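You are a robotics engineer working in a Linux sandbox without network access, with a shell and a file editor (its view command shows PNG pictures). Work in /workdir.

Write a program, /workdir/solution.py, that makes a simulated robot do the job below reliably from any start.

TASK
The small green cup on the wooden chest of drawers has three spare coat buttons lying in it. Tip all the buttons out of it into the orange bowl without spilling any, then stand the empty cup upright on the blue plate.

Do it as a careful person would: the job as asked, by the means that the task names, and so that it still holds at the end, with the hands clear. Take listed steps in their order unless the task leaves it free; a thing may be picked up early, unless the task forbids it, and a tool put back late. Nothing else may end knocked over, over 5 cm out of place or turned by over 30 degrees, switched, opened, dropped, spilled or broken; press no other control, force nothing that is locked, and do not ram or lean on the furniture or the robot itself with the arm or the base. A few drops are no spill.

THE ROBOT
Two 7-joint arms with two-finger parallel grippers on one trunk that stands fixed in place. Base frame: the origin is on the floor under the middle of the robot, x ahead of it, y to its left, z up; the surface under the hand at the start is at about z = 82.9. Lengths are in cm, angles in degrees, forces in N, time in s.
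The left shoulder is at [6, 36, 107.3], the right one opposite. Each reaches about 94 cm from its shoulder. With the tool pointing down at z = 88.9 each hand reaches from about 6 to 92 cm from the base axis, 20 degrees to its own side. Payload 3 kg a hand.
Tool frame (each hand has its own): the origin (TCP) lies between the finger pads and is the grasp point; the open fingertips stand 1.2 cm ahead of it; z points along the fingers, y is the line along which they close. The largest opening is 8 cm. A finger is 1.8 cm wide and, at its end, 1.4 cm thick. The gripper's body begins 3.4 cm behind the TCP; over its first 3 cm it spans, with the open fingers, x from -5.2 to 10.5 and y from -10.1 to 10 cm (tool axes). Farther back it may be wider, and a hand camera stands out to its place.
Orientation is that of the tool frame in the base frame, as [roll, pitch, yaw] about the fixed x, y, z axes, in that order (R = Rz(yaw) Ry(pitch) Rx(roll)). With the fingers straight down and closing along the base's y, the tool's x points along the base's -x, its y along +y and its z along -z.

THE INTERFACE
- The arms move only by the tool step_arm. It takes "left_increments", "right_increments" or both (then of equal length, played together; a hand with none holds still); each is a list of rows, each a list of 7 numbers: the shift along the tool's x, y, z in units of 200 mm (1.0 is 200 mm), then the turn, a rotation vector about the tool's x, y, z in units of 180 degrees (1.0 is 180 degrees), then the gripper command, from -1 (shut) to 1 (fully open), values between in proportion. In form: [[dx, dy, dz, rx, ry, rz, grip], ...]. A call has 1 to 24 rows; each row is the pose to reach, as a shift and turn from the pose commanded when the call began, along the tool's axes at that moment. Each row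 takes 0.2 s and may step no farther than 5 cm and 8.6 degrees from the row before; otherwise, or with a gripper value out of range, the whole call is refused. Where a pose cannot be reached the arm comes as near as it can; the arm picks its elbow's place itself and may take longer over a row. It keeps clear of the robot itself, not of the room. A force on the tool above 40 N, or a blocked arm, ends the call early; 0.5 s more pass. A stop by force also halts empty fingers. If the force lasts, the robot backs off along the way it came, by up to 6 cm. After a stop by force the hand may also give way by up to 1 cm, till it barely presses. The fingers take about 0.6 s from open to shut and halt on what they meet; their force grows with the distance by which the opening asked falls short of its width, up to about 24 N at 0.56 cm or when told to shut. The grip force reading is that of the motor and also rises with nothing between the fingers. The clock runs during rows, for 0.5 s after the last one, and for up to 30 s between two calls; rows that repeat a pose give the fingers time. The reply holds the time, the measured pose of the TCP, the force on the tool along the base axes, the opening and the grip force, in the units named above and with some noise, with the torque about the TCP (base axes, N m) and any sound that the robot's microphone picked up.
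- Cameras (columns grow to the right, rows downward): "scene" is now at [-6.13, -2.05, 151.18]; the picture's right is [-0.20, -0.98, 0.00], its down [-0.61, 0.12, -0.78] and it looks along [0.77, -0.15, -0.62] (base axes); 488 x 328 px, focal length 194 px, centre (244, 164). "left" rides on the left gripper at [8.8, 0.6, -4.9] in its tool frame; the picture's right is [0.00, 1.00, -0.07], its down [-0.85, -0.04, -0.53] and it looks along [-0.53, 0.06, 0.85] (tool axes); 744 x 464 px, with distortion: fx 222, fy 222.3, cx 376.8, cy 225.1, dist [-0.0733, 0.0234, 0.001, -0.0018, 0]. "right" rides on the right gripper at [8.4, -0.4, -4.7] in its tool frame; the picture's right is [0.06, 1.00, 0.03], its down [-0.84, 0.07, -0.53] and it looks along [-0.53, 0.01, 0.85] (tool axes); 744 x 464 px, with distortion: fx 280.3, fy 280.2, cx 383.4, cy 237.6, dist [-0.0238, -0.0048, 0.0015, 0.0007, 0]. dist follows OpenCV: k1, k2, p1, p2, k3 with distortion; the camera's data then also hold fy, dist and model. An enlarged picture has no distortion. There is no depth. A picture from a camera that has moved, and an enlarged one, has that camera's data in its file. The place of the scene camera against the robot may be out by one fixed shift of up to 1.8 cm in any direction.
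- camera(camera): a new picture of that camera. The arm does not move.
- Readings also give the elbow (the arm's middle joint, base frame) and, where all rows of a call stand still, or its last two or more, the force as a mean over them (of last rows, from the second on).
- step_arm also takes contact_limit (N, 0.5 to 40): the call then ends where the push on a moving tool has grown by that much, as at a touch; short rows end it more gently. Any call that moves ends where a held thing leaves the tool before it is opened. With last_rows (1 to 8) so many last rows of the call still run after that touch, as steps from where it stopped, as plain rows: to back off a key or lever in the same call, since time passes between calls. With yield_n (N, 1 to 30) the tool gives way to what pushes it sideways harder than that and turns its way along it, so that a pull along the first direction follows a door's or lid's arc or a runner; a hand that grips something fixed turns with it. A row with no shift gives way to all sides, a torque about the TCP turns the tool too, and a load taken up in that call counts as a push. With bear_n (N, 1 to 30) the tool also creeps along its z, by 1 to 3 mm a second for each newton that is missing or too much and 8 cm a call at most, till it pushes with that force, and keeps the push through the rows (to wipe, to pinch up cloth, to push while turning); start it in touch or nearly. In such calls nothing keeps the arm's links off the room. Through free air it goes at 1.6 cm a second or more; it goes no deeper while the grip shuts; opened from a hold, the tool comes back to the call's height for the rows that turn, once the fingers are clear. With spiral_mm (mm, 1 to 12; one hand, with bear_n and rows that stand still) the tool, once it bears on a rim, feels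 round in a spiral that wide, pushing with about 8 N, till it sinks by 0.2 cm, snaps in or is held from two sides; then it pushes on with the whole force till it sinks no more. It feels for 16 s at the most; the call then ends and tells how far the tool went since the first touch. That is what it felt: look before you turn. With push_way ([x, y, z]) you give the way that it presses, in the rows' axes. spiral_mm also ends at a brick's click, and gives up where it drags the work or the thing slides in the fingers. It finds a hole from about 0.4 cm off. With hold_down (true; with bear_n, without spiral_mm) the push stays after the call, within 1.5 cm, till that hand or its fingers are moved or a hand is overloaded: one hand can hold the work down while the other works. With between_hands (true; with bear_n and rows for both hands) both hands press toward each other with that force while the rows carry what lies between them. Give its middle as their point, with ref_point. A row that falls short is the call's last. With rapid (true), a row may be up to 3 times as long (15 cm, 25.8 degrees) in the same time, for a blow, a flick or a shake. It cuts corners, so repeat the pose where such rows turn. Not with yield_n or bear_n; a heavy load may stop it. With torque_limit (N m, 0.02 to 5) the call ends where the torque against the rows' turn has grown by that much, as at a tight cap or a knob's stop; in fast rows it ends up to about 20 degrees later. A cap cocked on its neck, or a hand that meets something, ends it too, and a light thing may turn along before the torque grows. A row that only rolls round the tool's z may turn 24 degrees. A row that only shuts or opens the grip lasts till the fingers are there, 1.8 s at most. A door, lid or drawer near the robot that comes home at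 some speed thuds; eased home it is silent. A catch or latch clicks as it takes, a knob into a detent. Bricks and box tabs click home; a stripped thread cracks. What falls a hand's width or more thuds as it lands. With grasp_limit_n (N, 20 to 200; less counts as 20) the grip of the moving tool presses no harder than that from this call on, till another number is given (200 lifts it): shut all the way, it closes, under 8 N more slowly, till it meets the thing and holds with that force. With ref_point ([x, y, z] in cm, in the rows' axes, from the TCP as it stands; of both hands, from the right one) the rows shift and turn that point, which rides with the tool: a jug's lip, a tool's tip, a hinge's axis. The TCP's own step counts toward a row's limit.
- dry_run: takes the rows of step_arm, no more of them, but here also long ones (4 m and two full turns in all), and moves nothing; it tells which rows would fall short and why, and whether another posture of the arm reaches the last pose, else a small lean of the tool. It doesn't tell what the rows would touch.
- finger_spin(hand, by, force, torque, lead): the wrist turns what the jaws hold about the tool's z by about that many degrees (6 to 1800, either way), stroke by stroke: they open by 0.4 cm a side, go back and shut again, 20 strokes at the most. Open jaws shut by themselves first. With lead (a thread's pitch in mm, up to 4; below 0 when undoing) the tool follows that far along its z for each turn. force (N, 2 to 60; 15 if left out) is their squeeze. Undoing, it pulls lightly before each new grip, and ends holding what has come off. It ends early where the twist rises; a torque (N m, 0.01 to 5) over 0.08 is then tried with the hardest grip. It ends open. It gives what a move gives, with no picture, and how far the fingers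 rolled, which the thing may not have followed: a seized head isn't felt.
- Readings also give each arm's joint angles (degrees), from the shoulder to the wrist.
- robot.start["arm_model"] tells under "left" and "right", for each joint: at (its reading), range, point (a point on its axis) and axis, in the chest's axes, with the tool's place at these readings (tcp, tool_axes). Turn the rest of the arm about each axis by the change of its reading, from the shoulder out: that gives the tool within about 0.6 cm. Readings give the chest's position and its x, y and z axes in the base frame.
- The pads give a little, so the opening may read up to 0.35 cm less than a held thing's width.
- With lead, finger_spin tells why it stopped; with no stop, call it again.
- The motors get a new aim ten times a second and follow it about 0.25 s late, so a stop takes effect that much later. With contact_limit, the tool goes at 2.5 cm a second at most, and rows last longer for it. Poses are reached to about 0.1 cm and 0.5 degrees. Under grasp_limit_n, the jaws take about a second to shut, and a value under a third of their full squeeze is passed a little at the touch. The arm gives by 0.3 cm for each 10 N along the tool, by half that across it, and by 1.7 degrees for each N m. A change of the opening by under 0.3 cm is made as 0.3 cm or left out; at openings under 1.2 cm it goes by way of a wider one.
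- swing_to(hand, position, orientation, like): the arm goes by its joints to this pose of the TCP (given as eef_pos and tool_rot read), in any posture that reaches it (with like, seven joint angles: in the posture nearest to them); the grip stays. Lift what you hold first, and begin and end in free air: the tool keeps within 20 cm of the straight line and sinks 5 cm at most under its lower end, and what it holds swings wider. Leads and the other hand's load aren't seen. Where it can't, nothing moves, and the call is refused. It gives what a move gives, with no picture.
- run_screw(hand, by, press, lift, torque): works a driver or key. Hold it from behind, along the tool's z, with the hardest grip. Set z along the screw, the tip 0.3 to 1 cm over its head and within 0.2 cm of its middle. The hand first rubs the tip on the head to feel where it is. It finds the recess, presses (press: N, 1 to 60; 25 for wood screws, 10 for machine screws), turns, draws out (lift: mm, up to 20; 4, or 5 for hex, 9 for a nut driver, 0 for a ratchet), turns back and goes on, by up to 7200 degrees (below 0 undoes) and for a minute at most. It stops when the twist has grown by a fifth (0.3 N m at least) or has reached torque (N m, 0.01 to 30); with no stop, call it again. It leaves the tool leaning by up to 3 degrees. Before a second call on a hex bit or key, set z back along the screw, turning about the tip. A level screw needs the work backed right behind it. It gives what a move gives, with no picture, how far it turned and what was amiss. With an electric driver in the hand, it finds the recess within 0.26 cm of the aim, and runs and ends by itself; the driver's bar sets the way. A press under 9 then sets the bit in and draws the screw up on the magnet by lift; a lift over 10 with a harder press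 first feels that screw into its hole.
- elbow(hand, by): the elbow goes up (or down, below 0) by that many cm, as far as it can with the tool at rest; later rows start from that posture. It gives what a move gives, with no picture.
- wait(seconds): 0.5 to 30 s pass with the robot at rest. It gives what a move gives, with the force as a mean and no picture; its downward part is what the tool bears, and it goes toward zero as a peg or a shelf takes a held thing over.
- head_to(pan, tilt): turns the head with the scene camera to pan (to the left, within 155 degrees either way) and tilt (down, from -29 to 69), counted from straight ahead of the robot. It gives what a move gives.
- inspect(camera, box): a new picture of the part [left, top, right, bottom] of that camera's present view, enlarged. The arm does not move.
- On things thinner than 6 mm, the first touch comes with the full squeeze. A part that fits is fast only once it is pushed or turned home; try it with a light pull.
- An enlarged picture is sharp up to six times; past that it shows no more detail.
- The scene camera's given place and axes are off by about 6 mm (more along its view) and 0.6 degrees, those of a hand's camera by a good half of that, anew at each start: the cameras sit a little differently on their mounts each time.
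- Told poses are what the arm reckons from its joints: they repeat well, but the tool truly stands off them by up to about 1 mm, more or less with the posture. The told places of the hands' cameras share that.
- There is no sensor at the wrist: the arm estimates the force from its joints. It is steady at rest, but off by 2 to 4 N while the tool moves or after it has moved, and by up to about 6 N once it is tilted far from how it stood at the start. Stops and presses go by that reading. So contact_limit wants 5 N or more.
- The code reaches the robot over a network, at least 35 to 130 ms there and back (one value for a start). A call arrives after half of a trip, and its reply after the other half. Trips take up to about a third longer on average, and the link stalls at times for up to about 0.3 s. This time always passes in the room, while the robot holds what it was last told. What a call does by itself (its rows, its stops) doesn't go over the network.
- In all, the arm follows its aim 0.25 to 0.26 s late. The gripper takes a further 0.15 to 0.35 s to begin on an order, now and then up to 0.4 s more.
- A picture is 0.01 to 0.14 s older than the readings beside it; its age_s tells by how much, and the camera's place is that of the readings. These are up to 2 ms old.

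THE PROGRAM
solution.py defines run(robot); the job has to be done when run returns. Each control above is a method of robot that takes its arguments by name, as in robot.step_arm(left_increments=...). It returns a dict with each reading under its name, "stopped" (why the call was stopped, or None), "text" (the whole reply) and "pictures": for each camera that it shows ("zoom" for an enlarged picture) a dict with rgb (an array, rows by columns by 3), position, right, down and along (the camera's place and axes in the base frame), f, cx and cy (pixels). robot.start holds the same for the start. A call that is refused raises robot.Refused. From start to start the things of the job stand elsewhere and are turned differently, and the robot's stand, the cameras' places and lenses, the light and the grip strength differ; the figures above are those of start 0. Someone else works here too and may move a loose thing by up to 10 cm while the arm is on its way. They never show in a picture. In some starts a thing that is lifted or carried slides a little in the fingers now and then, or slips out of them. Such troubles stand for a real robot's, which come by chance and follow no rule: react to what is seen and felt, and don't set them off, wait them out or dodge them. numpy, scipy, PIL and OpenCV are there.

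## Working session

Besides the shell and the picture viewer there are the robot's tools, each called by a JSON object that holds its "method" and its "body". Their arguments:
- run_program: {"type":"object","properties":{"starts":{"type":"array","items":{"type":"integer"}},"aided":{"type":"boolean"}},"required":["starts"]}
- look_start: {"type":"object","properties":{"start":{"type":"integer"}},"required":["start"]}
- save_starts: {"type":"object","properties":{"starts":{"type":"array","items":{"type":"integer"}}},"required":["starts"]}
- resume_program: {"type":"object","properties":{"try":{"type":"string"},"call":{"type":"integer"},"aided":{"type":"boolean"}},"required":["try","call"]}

Start 0 reads:
time: 0.0
left_eef_pos: [55.34, 17.01, 121.61]
left_tool_rot: [-180.0, 0.0, -180.0]
left_wrist_force: [0.0, 0.0, 0.0]
left_ft_torque: [0.0, 0.0, 0.0]
left_width: 8.0
left_grasp_force: 0.1
left_joint angles: [15.9, -6.0, 4.9, 104.2, 0.5, 81.9, 20.7]
left_elbow: [10.5, 34.01, 139.6]
right_eef_pos: [57.44, -37.22, 119.46]
right_tool_rot: [180.0, 0.0, -180.0]
right_wrist_force: [0.0, 0.0, 0.0]
right_ft_torque: [0.0, 0.0, 0.0]
right_width: 8.0
right_grasp_force: 0.1
right_joint angles: [-0.8, -8.7, -0.5, 110.3, -0.1, 78.4, -1.3]
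right_elbow: [9.4, -36.1, 139.8]
chest position: [0.02, 0.01, 107.29]
chest axes: [[1.0, 0.0, 0.0], [0.0, 1.0, 0.0], [0.0, 0.0, 1.0]]
head pan, tilt: [-11.3, 38.4]
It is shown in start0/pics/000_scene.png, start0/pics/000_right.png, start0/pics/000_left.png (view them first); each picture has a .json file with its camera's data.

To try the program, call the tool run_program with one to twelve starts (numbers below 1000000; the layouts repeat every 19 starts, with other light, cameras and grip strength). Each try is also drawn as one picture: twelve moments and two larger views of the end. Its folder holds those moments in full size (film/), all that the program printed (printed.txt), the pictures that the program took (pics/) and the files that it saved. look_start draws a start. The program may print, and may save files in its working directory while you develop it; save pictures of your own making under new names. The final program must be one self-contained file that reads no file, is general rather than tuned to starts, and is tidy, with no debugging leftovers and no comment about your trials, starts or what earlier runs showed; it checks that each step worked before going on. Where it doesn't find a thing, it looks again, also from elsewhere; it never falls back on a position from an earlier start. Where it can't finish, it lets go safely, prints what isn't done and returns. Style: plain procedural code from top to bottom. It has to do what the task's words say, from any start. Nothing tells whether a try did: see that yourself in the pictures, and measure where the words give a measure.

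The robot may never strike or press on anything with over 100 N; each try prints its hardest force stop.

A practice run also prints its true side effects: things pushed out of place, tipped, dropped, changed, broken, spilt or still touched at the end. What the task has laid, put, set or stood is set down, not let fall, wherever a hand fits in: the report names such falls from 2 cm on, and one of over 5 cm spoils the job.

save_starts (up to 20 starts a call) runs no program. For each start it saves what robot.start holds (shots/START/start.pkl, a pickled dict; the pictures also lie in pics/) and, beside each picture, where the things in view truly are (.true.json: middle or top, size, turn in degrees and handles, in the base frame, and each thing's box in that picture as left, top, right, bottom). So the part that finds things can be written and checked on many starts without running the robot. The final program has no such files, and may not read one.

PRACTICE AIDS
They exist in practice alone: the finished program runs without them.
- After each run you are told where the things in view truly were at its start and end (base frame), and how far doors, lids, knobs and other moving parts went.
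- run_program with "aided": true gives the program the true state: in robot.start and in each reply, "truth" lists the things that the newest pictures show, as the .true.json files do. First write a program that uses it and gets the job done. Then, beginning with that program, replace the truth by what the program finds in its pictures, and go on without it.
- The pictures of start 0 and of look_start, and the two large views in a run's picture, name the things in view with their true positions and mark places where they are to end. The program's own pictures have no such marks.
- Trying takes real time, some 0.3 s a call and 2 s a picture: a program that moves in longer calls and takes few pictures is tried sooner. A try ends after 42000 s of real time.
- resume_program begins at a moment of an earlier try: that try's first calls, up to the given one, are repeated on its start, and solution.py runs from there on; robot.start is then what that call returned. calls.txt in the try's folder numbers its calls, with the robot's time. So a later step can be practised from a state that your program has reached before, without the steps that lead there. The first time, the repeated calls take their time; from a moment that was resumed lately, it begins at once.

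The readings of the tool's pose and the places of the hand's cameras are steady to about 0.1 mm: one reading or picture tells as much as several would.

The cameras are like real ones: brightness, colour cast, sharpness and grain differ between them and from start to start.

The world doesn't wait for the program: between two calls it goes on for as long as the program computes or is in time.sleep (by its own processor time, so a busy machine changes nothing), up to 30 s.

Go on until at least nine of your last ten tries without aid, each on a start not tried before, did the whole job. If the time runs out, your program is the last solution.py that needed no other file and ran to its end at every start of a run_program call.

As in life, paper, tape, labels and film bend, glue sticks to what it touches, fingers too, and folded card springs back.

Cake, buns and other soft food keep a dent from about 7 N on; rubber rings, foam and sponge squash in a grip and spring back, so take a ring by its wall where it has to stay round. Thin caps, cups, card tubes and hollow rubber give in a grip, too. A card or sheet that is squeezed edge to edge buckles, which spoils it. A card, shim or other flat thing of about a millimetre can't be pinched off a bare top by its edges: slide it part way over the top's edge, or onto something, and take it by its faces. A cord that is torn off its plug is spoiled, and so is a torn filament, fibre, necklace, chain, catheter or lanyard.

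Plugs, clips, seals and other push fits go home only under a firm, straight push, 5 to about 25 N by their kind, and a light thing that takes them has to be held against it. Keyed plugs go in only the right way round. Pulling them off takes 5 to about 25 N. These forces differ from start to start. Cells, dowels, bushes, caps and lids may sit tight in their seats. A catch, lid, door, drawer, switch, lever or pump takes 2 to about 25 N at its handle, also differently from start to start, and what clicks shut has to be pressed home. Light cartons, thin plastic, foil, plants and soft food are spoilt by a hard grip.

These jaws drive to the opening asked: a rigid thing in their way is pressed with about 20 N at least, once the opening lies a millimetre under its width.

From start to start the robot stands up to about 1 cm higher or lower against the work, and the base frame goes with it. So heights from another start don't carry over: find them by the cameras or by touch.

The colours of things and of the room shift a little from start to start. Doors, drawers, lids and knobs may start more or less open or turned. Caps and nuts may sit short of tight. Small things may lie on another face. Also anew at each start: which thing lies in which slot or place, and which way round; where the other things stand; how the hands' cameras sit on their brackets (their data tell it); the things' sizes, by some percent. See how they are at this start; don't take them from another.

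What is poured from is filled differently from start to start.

```bash
cd /workdir; ls -laR . | head -50; for f in start0/pics/*.json; do echo $f; cat $f; echo; done; nproc; python3 -c "import cv2,scipy,numpy,sys;print(cv2.__version__,scipy.__version__,numpy.__version__,sys.version)"
```

```text
.:
total 16
drwxr-xr-x  4 agent agent 4096 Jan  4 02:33 .
drwxr-xr-x 22 root  root  4096 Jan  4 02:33 ..
drwxr-xr-x  2 agent agent 4096 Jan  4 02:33 pics
drwxr-xr-x  3 agent agent 4096 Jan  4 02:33 start0

./pics:
total 8
drwxr-xr-x 2 agent agent 4096 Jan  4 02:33 .
drwxr-xr-x 4 agent agent 4096 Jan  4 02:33 ..

./start0:
total 12
drwxr-xr-x 3 agent agent 4096 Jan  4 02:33 .
drwxr-xr-x 4 agent agent 4096 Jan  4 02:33 ..
drwxr-xr-x 2 agent agent 4096 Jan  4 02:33 pics

./start0/pics:
total 1136
drwxr-xr-x 2 agent agent   4096 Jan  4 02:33 .
drwxr-xr-x 3 agent agent   4096 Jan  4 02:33 ..
-rw-r--r-- 1 agent agent    273 Jan  1  1970 000_left.json
-rw-r--r-- 1 agent agent 464512 Jan  1  1970 000_left.png
-rw-r--r-- 1 agent agent    277 Jan  1  1970 000_right.json
-rw-r--r-- 1 agent agent 432721 Jan  1  1970 000_right.png
-rw-r--r-- 1 agent agent    196 Jan  1  1970 000_scene.json
-rw-r--r-- 1 agent agent 241426 Jan  1  1970 000_scene.png
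start0/pics/000_left.json
{"position": [46.45, 17.65, 126.42], "right": [0.0031, 0.9975, 0.0708], "down": [0.8485, -0.0401, 0.5276], "along": [0.529, 0.0584, -0.8466], "f": 222.0, "cx": 376.8, "cy": 225.1, "fy": 222.3, "dist": [-0.0733, 0.0234, 0.001, -0.0018, 0], "model": "radial", "age_s": 0.049}
start0/pics/000_right.json
{"position": [49.13, -37.72, 124.19], "right": [-0.0634, 0.9974, -0.0326], "down": [0.8451, 0.0711, 0.5298], "along": [0.5307, 0.0061, -0.8475], "f": 280.3, "cx": 383.4, "cy": 237.6, "fy": 280.2, "dist": [-0.0238, -0.0048, 0.0015, 0.0007, 0], "model": "radial", "age_s": 0.041}
start0/pics/000_scene.json
{"position": [-6.13, -2.05, 151.18], "right": [-0.1953, -0.9807, 0.0], "down": [-0.6096, 0.1214, -0.7833], "along": [0.7682, -0.153, -0.6216], "f": 194.4, "cx": 244.0, "cy": 164.0, "age_s": 0.036}
2
4.12.0 1.16.1 2.3.5 3.13.15 (main, Aug  5 2026, 12:25:43) [GCC 15.3.0]
```

View /workdir/start0/pics/000_scene.png

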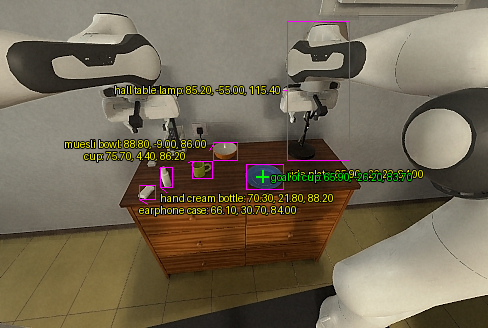

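View /workdir/start0/pics/000_right.png

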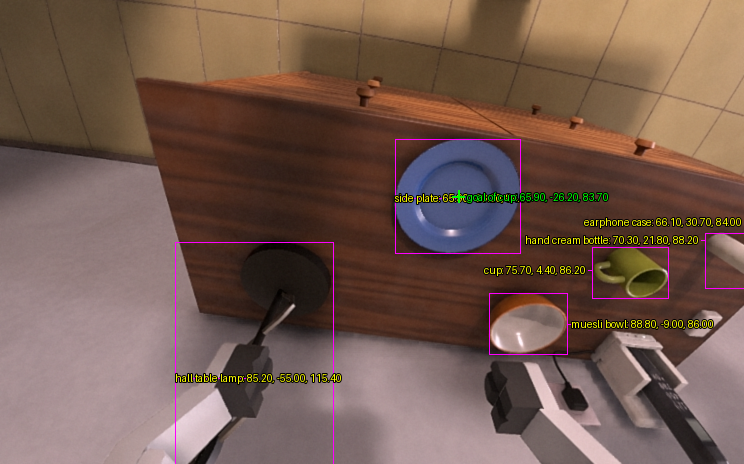

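View /workdir/start0/pics/000_left.png

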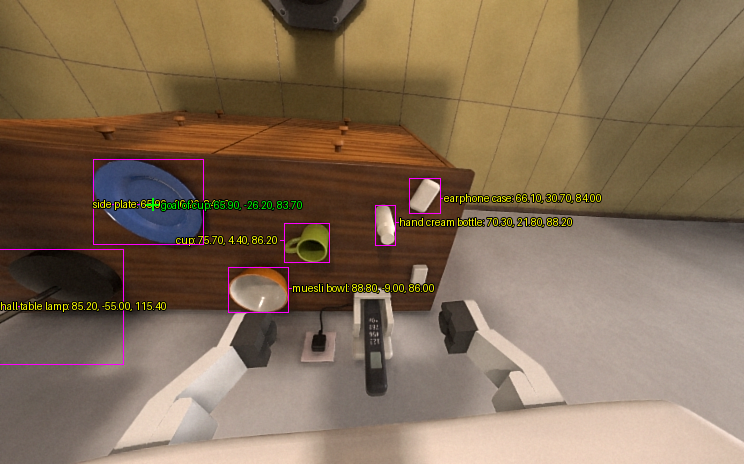

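{"method": "save_starts", "body": {"starts": [0,1,2,3,4,5,6,7,8,9,10,11,12,13,14,15,16,17,18,19]}}

```text
shots/0: start.pkl, pics/000_scene.true.json, pics/000_right.true.json, pics/000_left.true.json
shots/1: start.pkl, pics/000_scene.true.json, pics/000_right.true.json, pics/000_left.true.json
shots/2: start.pkl, pics/000_scene.true.json, pics/000_right.true.json, pics/000_left.true.json
shots/3: start.pkl, pics/000_scene.true.json, pics/000_right.true.json, pics/000_left.true.json
shots/4: start.pkl, pics/000_scene.true.json, pics/000_right.true.json, pics/000_left.true.json
shots/5: start.pkl, pics/000_scene.true.json, pics/000_right.true.json, pics/000_left.true.json
shots/6: start.pkl, pics/000_scene.true.json, pics/000_right.true.json, pics/000_left.true.json
shots/7: start.pkl, pics/000_scene.true.json, pics/000_right.true.json, pics/000_left.true.json
shots/8: start.pkl, pics/000_scene.true.json, pics/000_right.true.json, pics/000_left.true.json
shots/9: start.pkl, pics/000_scene.true.json, pics/000_right.true.json, pics/000_left.true.json
shots/10: start.pkl, pics/000_scene.true.json, pics/000_right.true.json, pics/000_left.true.json
shots/11: start.pkl, pics/000_scene.true.json, pics/000_right.true.json, pics/000_left.true.json
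shots/12: start.pkl, pics/000_scene.true.json, pics/000_right.true.json, pics/000_left.true.json
shots/13: start.pkl, pics/000_scene.true.json, pics/000_right.true.json, pics/000_left.true.json
shots/14: start.pkl, pics/000_scene.true.json, pics/000_right.true.json, pics/000_left.true.json
shots/15: start.pkl, pics/000_scene.true.json, pics/000_right.true.json, pics/000_left.true.json
shots/16: start.pkl, pics/000_scene.true.json, pics/000_right.true.json, pics/000_left.true.json
shots/17: start.pkl, pics/000_scene.true.json, pics/000_right.true.json, pics/000_left.true.json
shots/18: start.pkl, pics/000_scene.true.json, pics/000_right.true.json, pics/000_left.true.json
shots/19: start.pkl, pics/000_scene.true.json, pics/000_right.true.json, pics/000_left.true.json
```

```bash
cd /workdir; ls shots/0 shots/0/pics; cat shots/0/pics/000_scene.true.json; echo; cat shots/0/pics/000_left.true.json; python3 -c "
import pickle
s=pickle.load(open('shots/0/start.pkl','rb'))
for k,v in s.items():
    if k=='pictures':
        for c,p in v.items(): print(c,{a:(b if a!='rgb' else b.shape) for a,b in p.items()})
    else: print(repr(k),v)
"
```

```text
shots/0:
pics
start.pkl

shots/0/pics:
000_left.json
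000_left.png
000_left.true.json
000_right.json
000_right.png
000_right.true.json
000_scene.json
000_scene.png
000_scene.true.json
{"time_s": 0.0, "things": [{"name": "cup", "centre": [75.7, 4.4, 86.2], "size": [10.1, 6.2, 6.5], "yaw": -82.0, "tilt": 0, "foot_top_z": [82.9, 89.4], "handles": [[76.3, 0.1, 86.6]], "box": [192, 161, 212, 178]}, {"name": "muesli bowl", "centre": [88.8, -9.0, 86.0], "size": [14.0, 13.3, 6.1], "yaw": -175.0, "tilt": 0, "foot_top_z": [82.9, 89.0], "box": [213, 142, 237, 160]}, {"name": "side plate", "centre": [65.9, -26.2, 84.0], "size": [19.0, 19.0, 2.2], "yaw": -33.0, "tilt": 0, "foot_top_z": [82.9, 85.1], "box": [246, 164, 283, 189]}, {"name": "hall table lamp", "centre": [85.2, -55.0, 115.4], "size": [30.0, 28.5, 65.1], "yaw": -149.0, "tilt": 0, "foot_top_z": [82.9, 148.0], "box": [287, 21, 349, 160]}, {"name": "hand cream bottle", "centre": [70.3, 21.8, 88.2], "size": [3.6, 3.6, 10.6], "yaw": 121.0, "tilt": 0, "foot_top_z": [82.9, 93.5], "box": [160, 167, 172, 187]}, {"name": "earphone case", "centre": [66.1, 30.7, 84.0], "size": [7.3, 4.2, 2.2], "yaw": 153.0, "tilt": 0, "foot_top_z": [82.9, 85.0], "box": [139, 185, 155, 199]}]}
{"time_s": 0.0, "things": [{"name": "cup", "centre": [75.7, 4.4, 86.2], "size": [10.1, 6.2, 6.5], "yaw": -82.0, "tilt": 0, "foot_top_z": [82.9, 89.4], "handles": [[76.3, 0.1, 86.6]], "box": [284, 223, 329, 262]}, {"name": "muesli bowl", "centre": [88.8, -9.0, 86.0], "size": [14.0, 13.3, 6.1], "yaw": -175.0, "tilt": 0, "foot_top_z": [82.9, 89.0], "box": [228, 267, 288, 312]}, {"name": "side plate", "centre": [65.9, -26.2, 84.0], "size": [19.0, 19.0, 2.2], "yaw": -33.0, "tilt": 0, "foot_top_z": [82.9, 85.1], "box": [93, 159, 203, 244]}, {"name": "hall table lamp", "centre": [85.2, -55.0, 115.4], "size": [30.0, 28.5, 65.1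], "yaw": -149.0, "tilt": 0, "foot_top_z": [82.9, 148.0], "box": [-77, 249, 123, 364]}, {"name": "hand cream bottle", "centre": [70.3, 21.8, 88.2], "size": [3.6, 3.6, 10.6], "yaw": 121.0, "tilt": 0, "foot_top_z": [82.9, 93.5], "box": [375, 205, 395, 245]}, {"name": "earphone case", "centre": [66.1, 30.7, 84.0], "size": [7.3, 4.2, 2.2], "yaw": 153.0, "tilt": 0, "foot_top_z": [82.9, 85.0], "box": [409, 178, 440, 213]}]}'stopped' None
'text' time: 0.0
left_eef_pos: [55.34, 17.01, 121.61]
left_tool_rot: [-180.0, 0.0, -180.0]
left_wrist_force: [0.0, 0.0, 0.0]
left_ft_torque: [0.0, 0.0, 0.0]
left_width: 8.0
left_grasp_force: 0.1
left_joint angles: [15.9, -6.0, 4.9, 104.2, 0.5, 81.9, 20.7]
left_elbow: [10.5, 34.01, 139.6]
right_eef_pos: [57.44, -37.22, 119.46]
right_tool_rot: [180.0, 0.0, -180.0]
right_wrist_force: [0.0, 0.0, 0.0]
right_ft_torque: [0.0, 0.0, 0.0]
right_width: 8.0
right_grasp_force: 0.1
right_joint angles: [-0.8, -8.7, -0.5, 110.3, -0.1, 78.4, -1.3]
right_elbow: [9.4, -36.1, 139.8]
chest position: [0.02, 0.01, 107.29]
chest axes: [[1.0, 0.0, 0.0], [0.0, 1.0, 0.0], [0.0, 0.0, 1.0]]
head pan, tilt: [-11.3, 38.4]
'time' 0.0
'left_eef_pos' [55.34, 17.01, 121.61]
'left_tool_rot' [-180.0, 0.0, -180.0]
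'left_wrist_force' [0.0, 0.0, 0.0]
'left_ft_torque' [0.0, 0.0, 0.0]
'left_width' 8.0
'left_grasp_force' 0.1
'left_joint angles' [15.9, -6.0, 4.9, 104.2, 0.5, 81.9, 20.7]
'left_elbow' [10.5, 34.01, 139.6]
'right_eef_pos' [57.44, -37.22, 119.46]
'right_tool_rot' [180.0, 0.0, -180.0]
'right_wrist_force' [0.0, 0.0, 0.0]
'right_ft_torque' [0.0, 0.0, 0.0]
'right_width' 8.0
'right_grasp_force' 0.1
'right_joint angles' [-0.8, -8.7, -0.5, 110.3, -0.1, 78.4, -1.3]
'right_elbow' [9.4, -36.1, 139.8]
'chest position' [0.02, 0.01, 107.29]
'chest axes' [[1.0, 0.0, 0.0], [0.0, 1.0, 0.0], [0.0, 0.0, 1.0]]
'head pan, tilt' [-11.3, 38.4]
scene {'position': array([ -6.13,  -2.05, 151.18]), 'right': array([-0.1953, -0.9807,  0.    ]), 'down': array([-0.6096,  0.1214, -0.7833]), 'along': array([ 0.7682, -0.153 , -0.6216]), 'f': 194.4, 'cx': 244.0, 'cy': 164.0, 'age_s': 0.036, 'rgb': (328, 488, 3)}
right {'position': array([ 49.13, -37.72, 124.19]), 'right': array([-0.0634,  0.9974, -0.0326]), 'down': array([0.8451, 0.0711, 0.5298]), 'along': array([ 0.5307,  0.0061, -0.8475]), 'f': 280.3, 'cx': 383.4, 'cy': 237.6, 'fy': 280.2, 'dist': array([-0.0238, -0.0048,  0.0015,  0.0007,  0.    ]), 'model': 'radial', 'age_s': 0.041, 'rgb': (464, 744, 3)}
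left {'position': array([ 46.45,  17.65, 126.42]), 'right': array([0.0031, 0.9975, 0.0708]), 'down': array([ 0.8485, -0.0401,  0.5276]), 'along': array([ 0.529 ,  0.0584, -0.8466]), 'f': 222.0, 'cx': 376.8, 'cy': 225.1, 'fy': 222.3, 'dist': array([-0.0733,  0.0234,  0.001 , -0.0018,  0.    ]), 'model': 'radial', 'age_s': 0.049, 'rgb': (464, 744, 3)}
'arm_model' {'left': {'at': [15.9, -6.02, 4.85, 104.16, 0.51, 81.85, 20.68], 'range': [[-164.0, 164.0], [-99.0, 99.0], [-164.0, 164.0], [6.0, 174.0], [-164.0, 164.0], [-33.0, 179.0], [-209.0, 119.0]], 'point': [[6.0, 36.0, 0.0], [6.0, 36.0, 0.0], [2.81, 36.91, 31.43], [10.48, 34.0, 32.29], [47.12, 20.11, 35.01], [47.12, 20.11, 35.01], [55.35, 17.01, 24.31]], 'axis': [[0.0, 0.0, -1.0], [0.2739, 0.9618, 0.0], [0.1009, -0.0287, -0.9945], [0.3538, 0.9353, 0.0089], [-0.9263, 0.3491, 0.1419], [0.3526, 0.9358, 0.0], [0.0002, 0.0, 1.0]], 'slides': [False, False, False, False, False, False, False], 'tcp': [55.35, 17.01, 14.31], 'tool_axes': [[-1.0, -0.0006, 0.0002], [-0.0006, 1.0, 0.0], [-0.0002, 0.0, -1.0]]}, 'right': {'at': [-0.79, -8.67, -0.51, 110.26, -0.09, 78.42, -1.27], 'range': [[-164.0, 164.0], [-99.0, 99.0], [-164.0, 164.0], [6.0, 174.0], [-164.0, 164.0], [-33.0, 179.0], [-209.0, 119.0]], 'point': [[6.0, -36.0, 0.0], [6.0, -36.0, 0.0], [1.24, -35.93, 31.24], [9.39, -36.12, 32.48], [48.65, -37.01, 32.85], [48.65, -37.01, 32.85], [57.45, -37.2, 22.15]], 'axis': [[0.0, 0.0, 1.0], [0.0138, 0.9999, 0.0], [-0.1508, 0.0021, 0.9886], [0.0226, 0.9997, 0.0013], [0.9794, -0.0218, -0.2008], [0.0222, 0.9998, -0.0002], [-0.0001, -0.0002, -1.0]], 'slides': [False, False, False, False, False, False, False], 'tcp': [57.45, -37.21, 12.15], 'tool_axes': [[-1.0, 0.0001, 0.0001], [0.0001, 1.0, -0.0002], [-0.0001, -0.0002, -1.0]]}}
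```

```bash
cd /workdir; python3 -c "
from PIL import Image
for part in range(2):
    W=Image.new('RGB',(488*3*1+0,328*4))
    W=Image.new('RGB',(640*3,400*4))
    for i in range(10):
        im=Image.open(f'shots/{i+10*part}/pics/000_scene.png').crop((84,60,404,260)).resize((640,400),Image.LANCZOS)
        W.paste(im,((i%3)*640,(i//3)*400))
    W.save(f'pics/m{part}.png')
"
```

```text
(no output)
```

View /workdir/pics/m0.png

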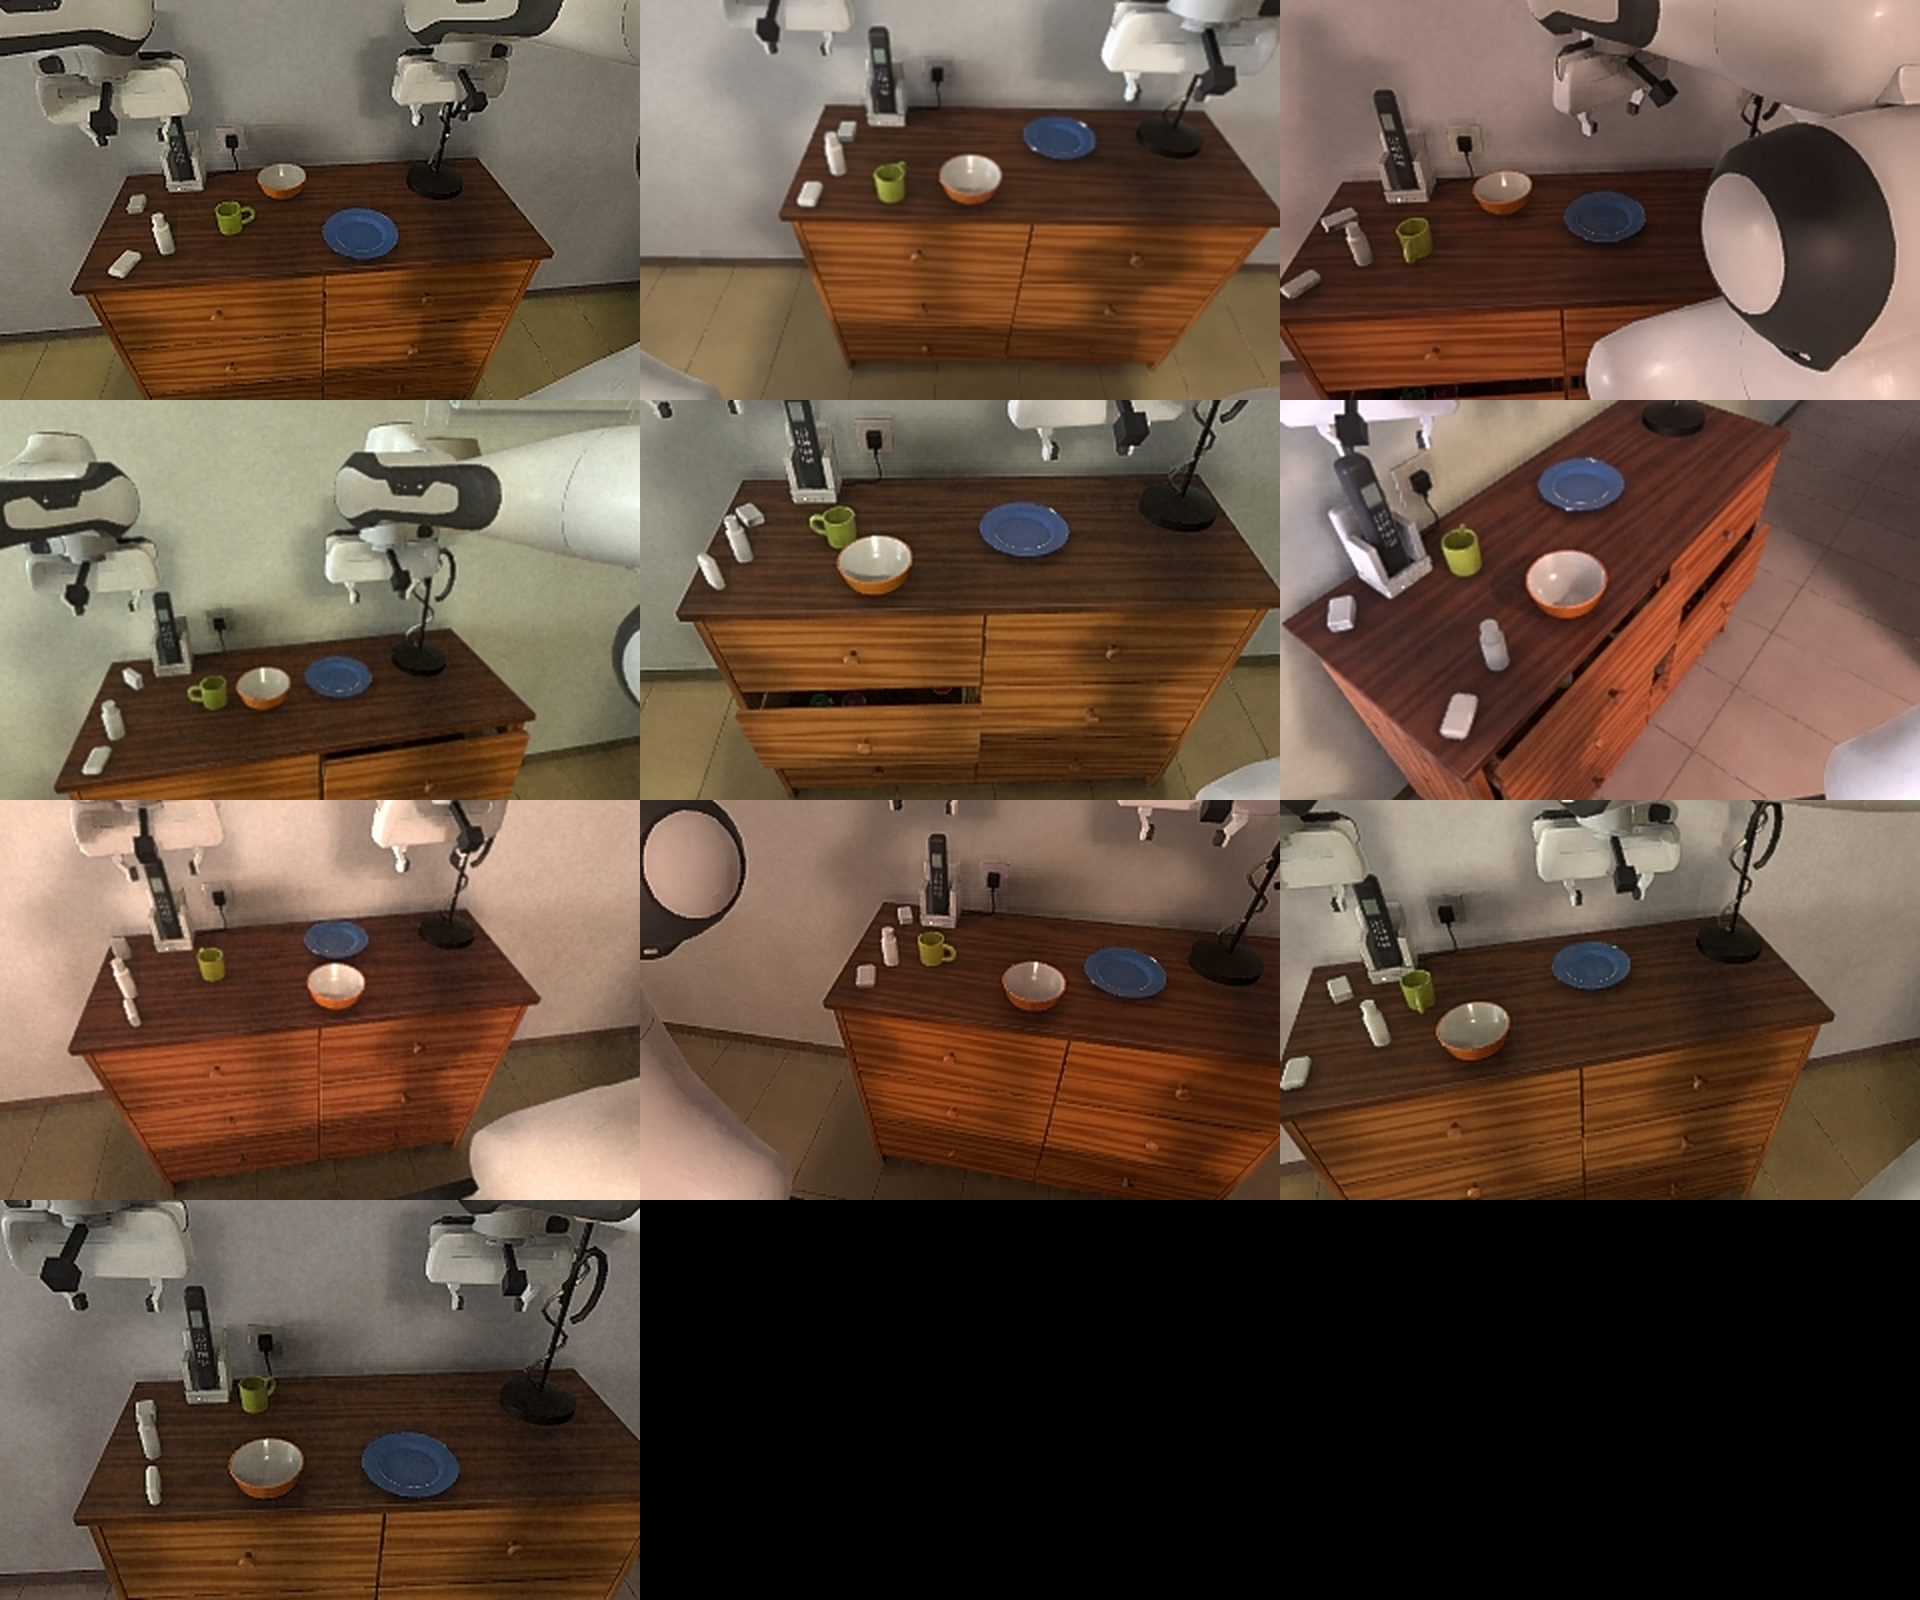

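View /workdir/pics/m1.png

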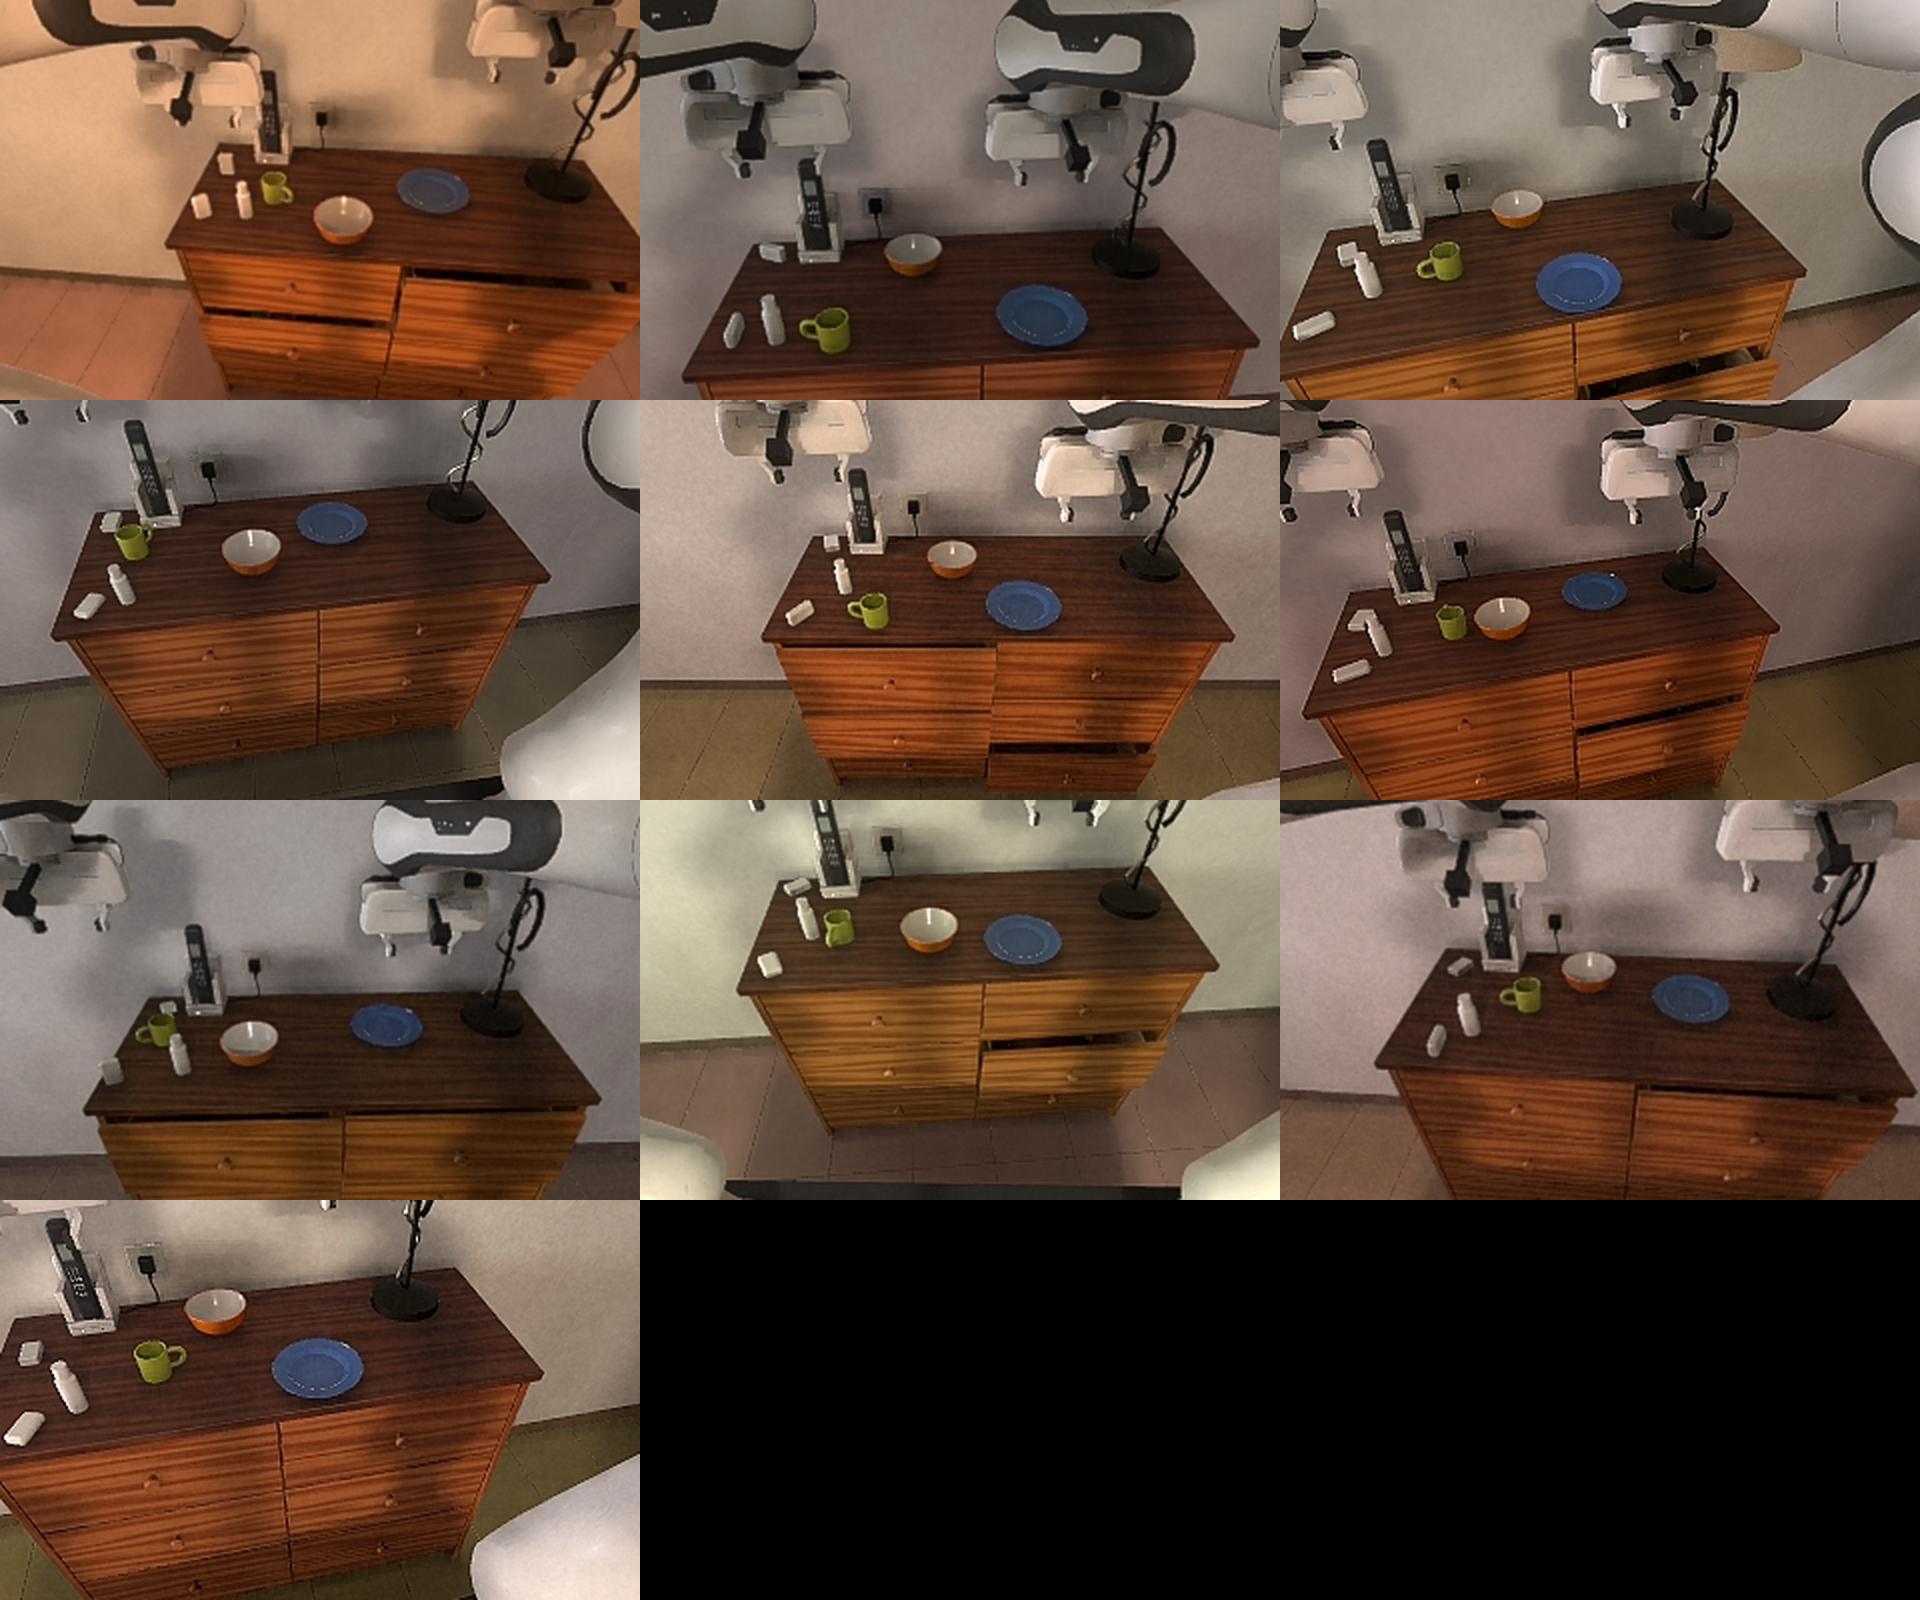

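```bash
cd /workdir; python3 -c "
import json,pickle
for i in range(20):
    T={}
    for c in ['scene','left','right']:
        for t in json.load(open(f'shots/{i}/pics/000_{c}.true.json'))['things']: T[t['name']]=t
    s=pickle.load(open(f'shots/{i}/start.pkl','rb'))
    print('==',i,s['left_eef_pos'],s['right_eef_pos'],s['head pan, tilt'],[(c,p['f'],p['rgb'].shape[:2]) for c,p in s['pictures'].items()])
    for n,t in T.items(): print('   ',n,t['centre'],t['size'],t['yaw'],t['foot_top_z'],t.get('handles',''))
"
```

```text
== 0 [55.34, 17.01, 121.61] [57.44, -37.22, 119.46] [-11.3, 38.4] [('scene', 194.4, (328, 488)), ('right', 280.3, (464, 744)), ('left', 222.0, (464, 744))]
    cup [75.7, 4.4, 86.2] [10.1, 6.2, 6.5] -82.0 [82.9, 89.4] [[76.3, 0.1, 86.6]]
    muesli bowl [88.8, -9.0, 86.0] [14.0, 13.3, 6.1] -175.0 [82.9, 89.0] 
    side plate [65.9, -26.2, 84.0] [19.0, 19.0, 2.2] -33.0 [82.9, 85.1] 
    hall table lamp [85.2, -55.0, 115.4] [30.0, 28.5, 65.1] -149.0 [82.9, 148.0] 
    hand cream bottle [70.3, 21.8, 88.2] [3.6, 3.6, 10.6] 121.0 [82.9, 93.5] 
    earphone case [66.1, 30.7, 84.0] [7.3, 4.2, 2.2] 153.0 [82.9, 85.0] 
== 1 [62.71, 29.55, 118.88] [45.53, -27.15, 121.98] [1.8, 45.0] [('scene', 208.0, (328, 488)), ('right', 296.9, (464, 744)), ('left', 244.3, (464, 744))]
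    cup [65.6, 16.3, 86.7] [10.1, 6.2, 6.5] -23.0 [83.5, 90.0] [[69.6, 14.6, 87.2]]
    muesli bowl [65.1, -1.2, 86.5] [14.0, 13.3, 6.1] 5.0 [83.5, 89.6] 
    coat button [63.9, 17.0, 85.3] [2.4, 2.4, 0.5] -43.0 [85.1, 85.6] 
    side plate [86.7, -25.1, 84.6] [19.0, 19.0, 2.2] -102.0 [83.5, 85.6] 
    hand cream bottle [72.0, 31.3, 88.7] [3.6, 3.6, 10.4] 162.0 [83.5, 93.9] 
    earphone case [62.2, 35.5, 84.5] [6.9, 4.0, 2.1] 180.0 [83.5, 85.5] 
    cordless phone [95.6, 22.5, 97.4] [5.2, 4.3, 23.9] -89.0 [85.5, 109.3] 
    travel adapter [87.0, 32.3, 84.6] [6.5, 4.0, 2.3] -177.0 [83.5, 85.8] 
== 2 [54.18, -0.35, 122.35] [36.74, -52.44, 120.1] [-43.4, 37.1] [('scene', 235.9, (328, 488)), ('right', 260.7, (464, 744)), ('left', 250.5, (464, 744))]
    cup [71.9, -29.1, 85.2] [10.1, 6.2, 6.5] 140.0 [82.0, 88.5] [[68.6, -26.3, 85.7]]
    muesli bowl [73.8, -53.2, 85.0] [14.0, 13.3, 6.1] -46.0 [82.0, 88.1] 
    side plate [53.0, -67.0, 83.1] [19.0, 19.0, 2.2] -107.0 [82.0, 84.2] 
== 3 [65.1, 25.63, 120.39] [58.97, -23.77, 121.79] [-10.0, 27.7] [('scene', 196.0, (328, 488)), ('right', 271.0, (464, 744)), ('left', 246.7, (464, 744))]
    cup [82.3, 13.4, 84.8] [10.1, 6.2, 6.5] 86.0 [81.6, 88.1] [[82.6, 17.7, 85.3]]
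    muesli bowl [80.7, -1.6, 84.6] [14.0, 13.3, 6.1] -98.0 [81.6, 87.7] 
    coat button [82.2, 11.5, 83.4] [2.4, 2.4, 0.5] 66.0 [83.2, 83.7] 
    side plate [86.2, -23.1, 82.7] [19.0, 19.0, 2.2] -15.0 [81.6, 83.8] 
    hand cream bottle [74.6, 34.4, 86.2] [3.7, 3.7, 9.3] -160.0 [81.6, 90.9] 
    earphone case [66.0, 36.1, 82.5] [6.8, 3.9, 1.8] 175.0 [81.6, 83.4] 
    cordless phone [100.3, 24.5, 95.3] [4.7, 3.9, 23.4] -89.0 [83.6, 107.0] 
== 4 [64.76, 23.39, 119.75] [47.72, -25.44, 119.25] [-8.2, 45.1] [('scene', 249.4, (328, 488)), ('right', 263.1, (464, 744)), ('left', 238.2, (464, 744))]
    cup [82.3, 12.2, 85.8] [10.1, 6.2, 6.5] 69.0 [82.5, 89.0] [[83.8, 16.3, 86.2]]
    muesli bowl [67.5, 3.4, 85.6] [14.0, 13.3, 6.1] 89.0 [82.5, 88.6] 
    side plate [78.6, -28.2, 83.6] [19.0, 19.0, 2.2] -56.0 [82.5, 84.7] 
    earphone case [70.7, 34.2, 86.2] [7.3, 4.2, 1.9] 41.0 [82.5, 89.8] 
    hand cream bottle [78.8, 30.3, 87.4] [3.2, 3.2, 9.7] 148.0 [82.5, 92.2] 
    cordless phone [100.6, 16.7, 97.5] [5.1, 4.3, 26.0] -96.0 [84.5, 110.5] 
== 5 [53.46, 16.29, 116.46] [60.09, -33.65, 123.31] [-9.6, 49.0] [('scene', 248.3, (328, 488)), ('right', 247.6, (464, 744)), ('left', 206.0, (464, 744))]
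    cup [68.3, 13.2, 85.3] [10.1, 6.2, 6.5] -3.0 [82.0, 88.5] [[72.6, 12.9, 85.7]]
    muesli bowl [54.2, -5.1, 85.1] [14.0, 13.3, 6.1] 130.0 [82.0, 88.1] 
    coat button [66.4, 13.3, 83.9] [2.4, 2.4, 0.5] -23.0 [83.6, 84.1] 
    side plate [87.2, -12.0, 83.1] [19.0, 19.0, 2.2] -126.0 [82.0, 84.2] 
    cordless phone [65.7, 25.7, 95.7] [5.1, 4.2, 23.5] -46.0 [84.0, 107.5] 
    hand cream bottle [42.9, 7.8, 86.7] [3.5, 3.5, 9.3] -126.0 [82.0, 91.3] 
    phone charger [66.3, 26.2, 90.0] [10.0, 9.5, 16.0] -46.0 [82.0, 98.0] 
    phone charger plug [80.7, 20.7, 92.5] [3.6, 4.0, 4.3] -46.0 [90.5, 94.5] 
    travel adapter [56.6, 34.2, 83.1] [6.2, 3.8, 2.2] -173.0 [82.0, 84.2] 
    earphone case [33.2, 13.6, 83.0] [6.9, 4.0, 1.9] 164.0 [82.0, 83.9] Traceback (most recent call last):
  File "<string>", line 9, in <module>
    for n,t in T.items(): print('   ',n,t['centre'],t['size'],t['yaw'],t['foot_top_z'],t.get('handles',''))
                                                    ~^^^^^^^^
KeyError: 'size'
```

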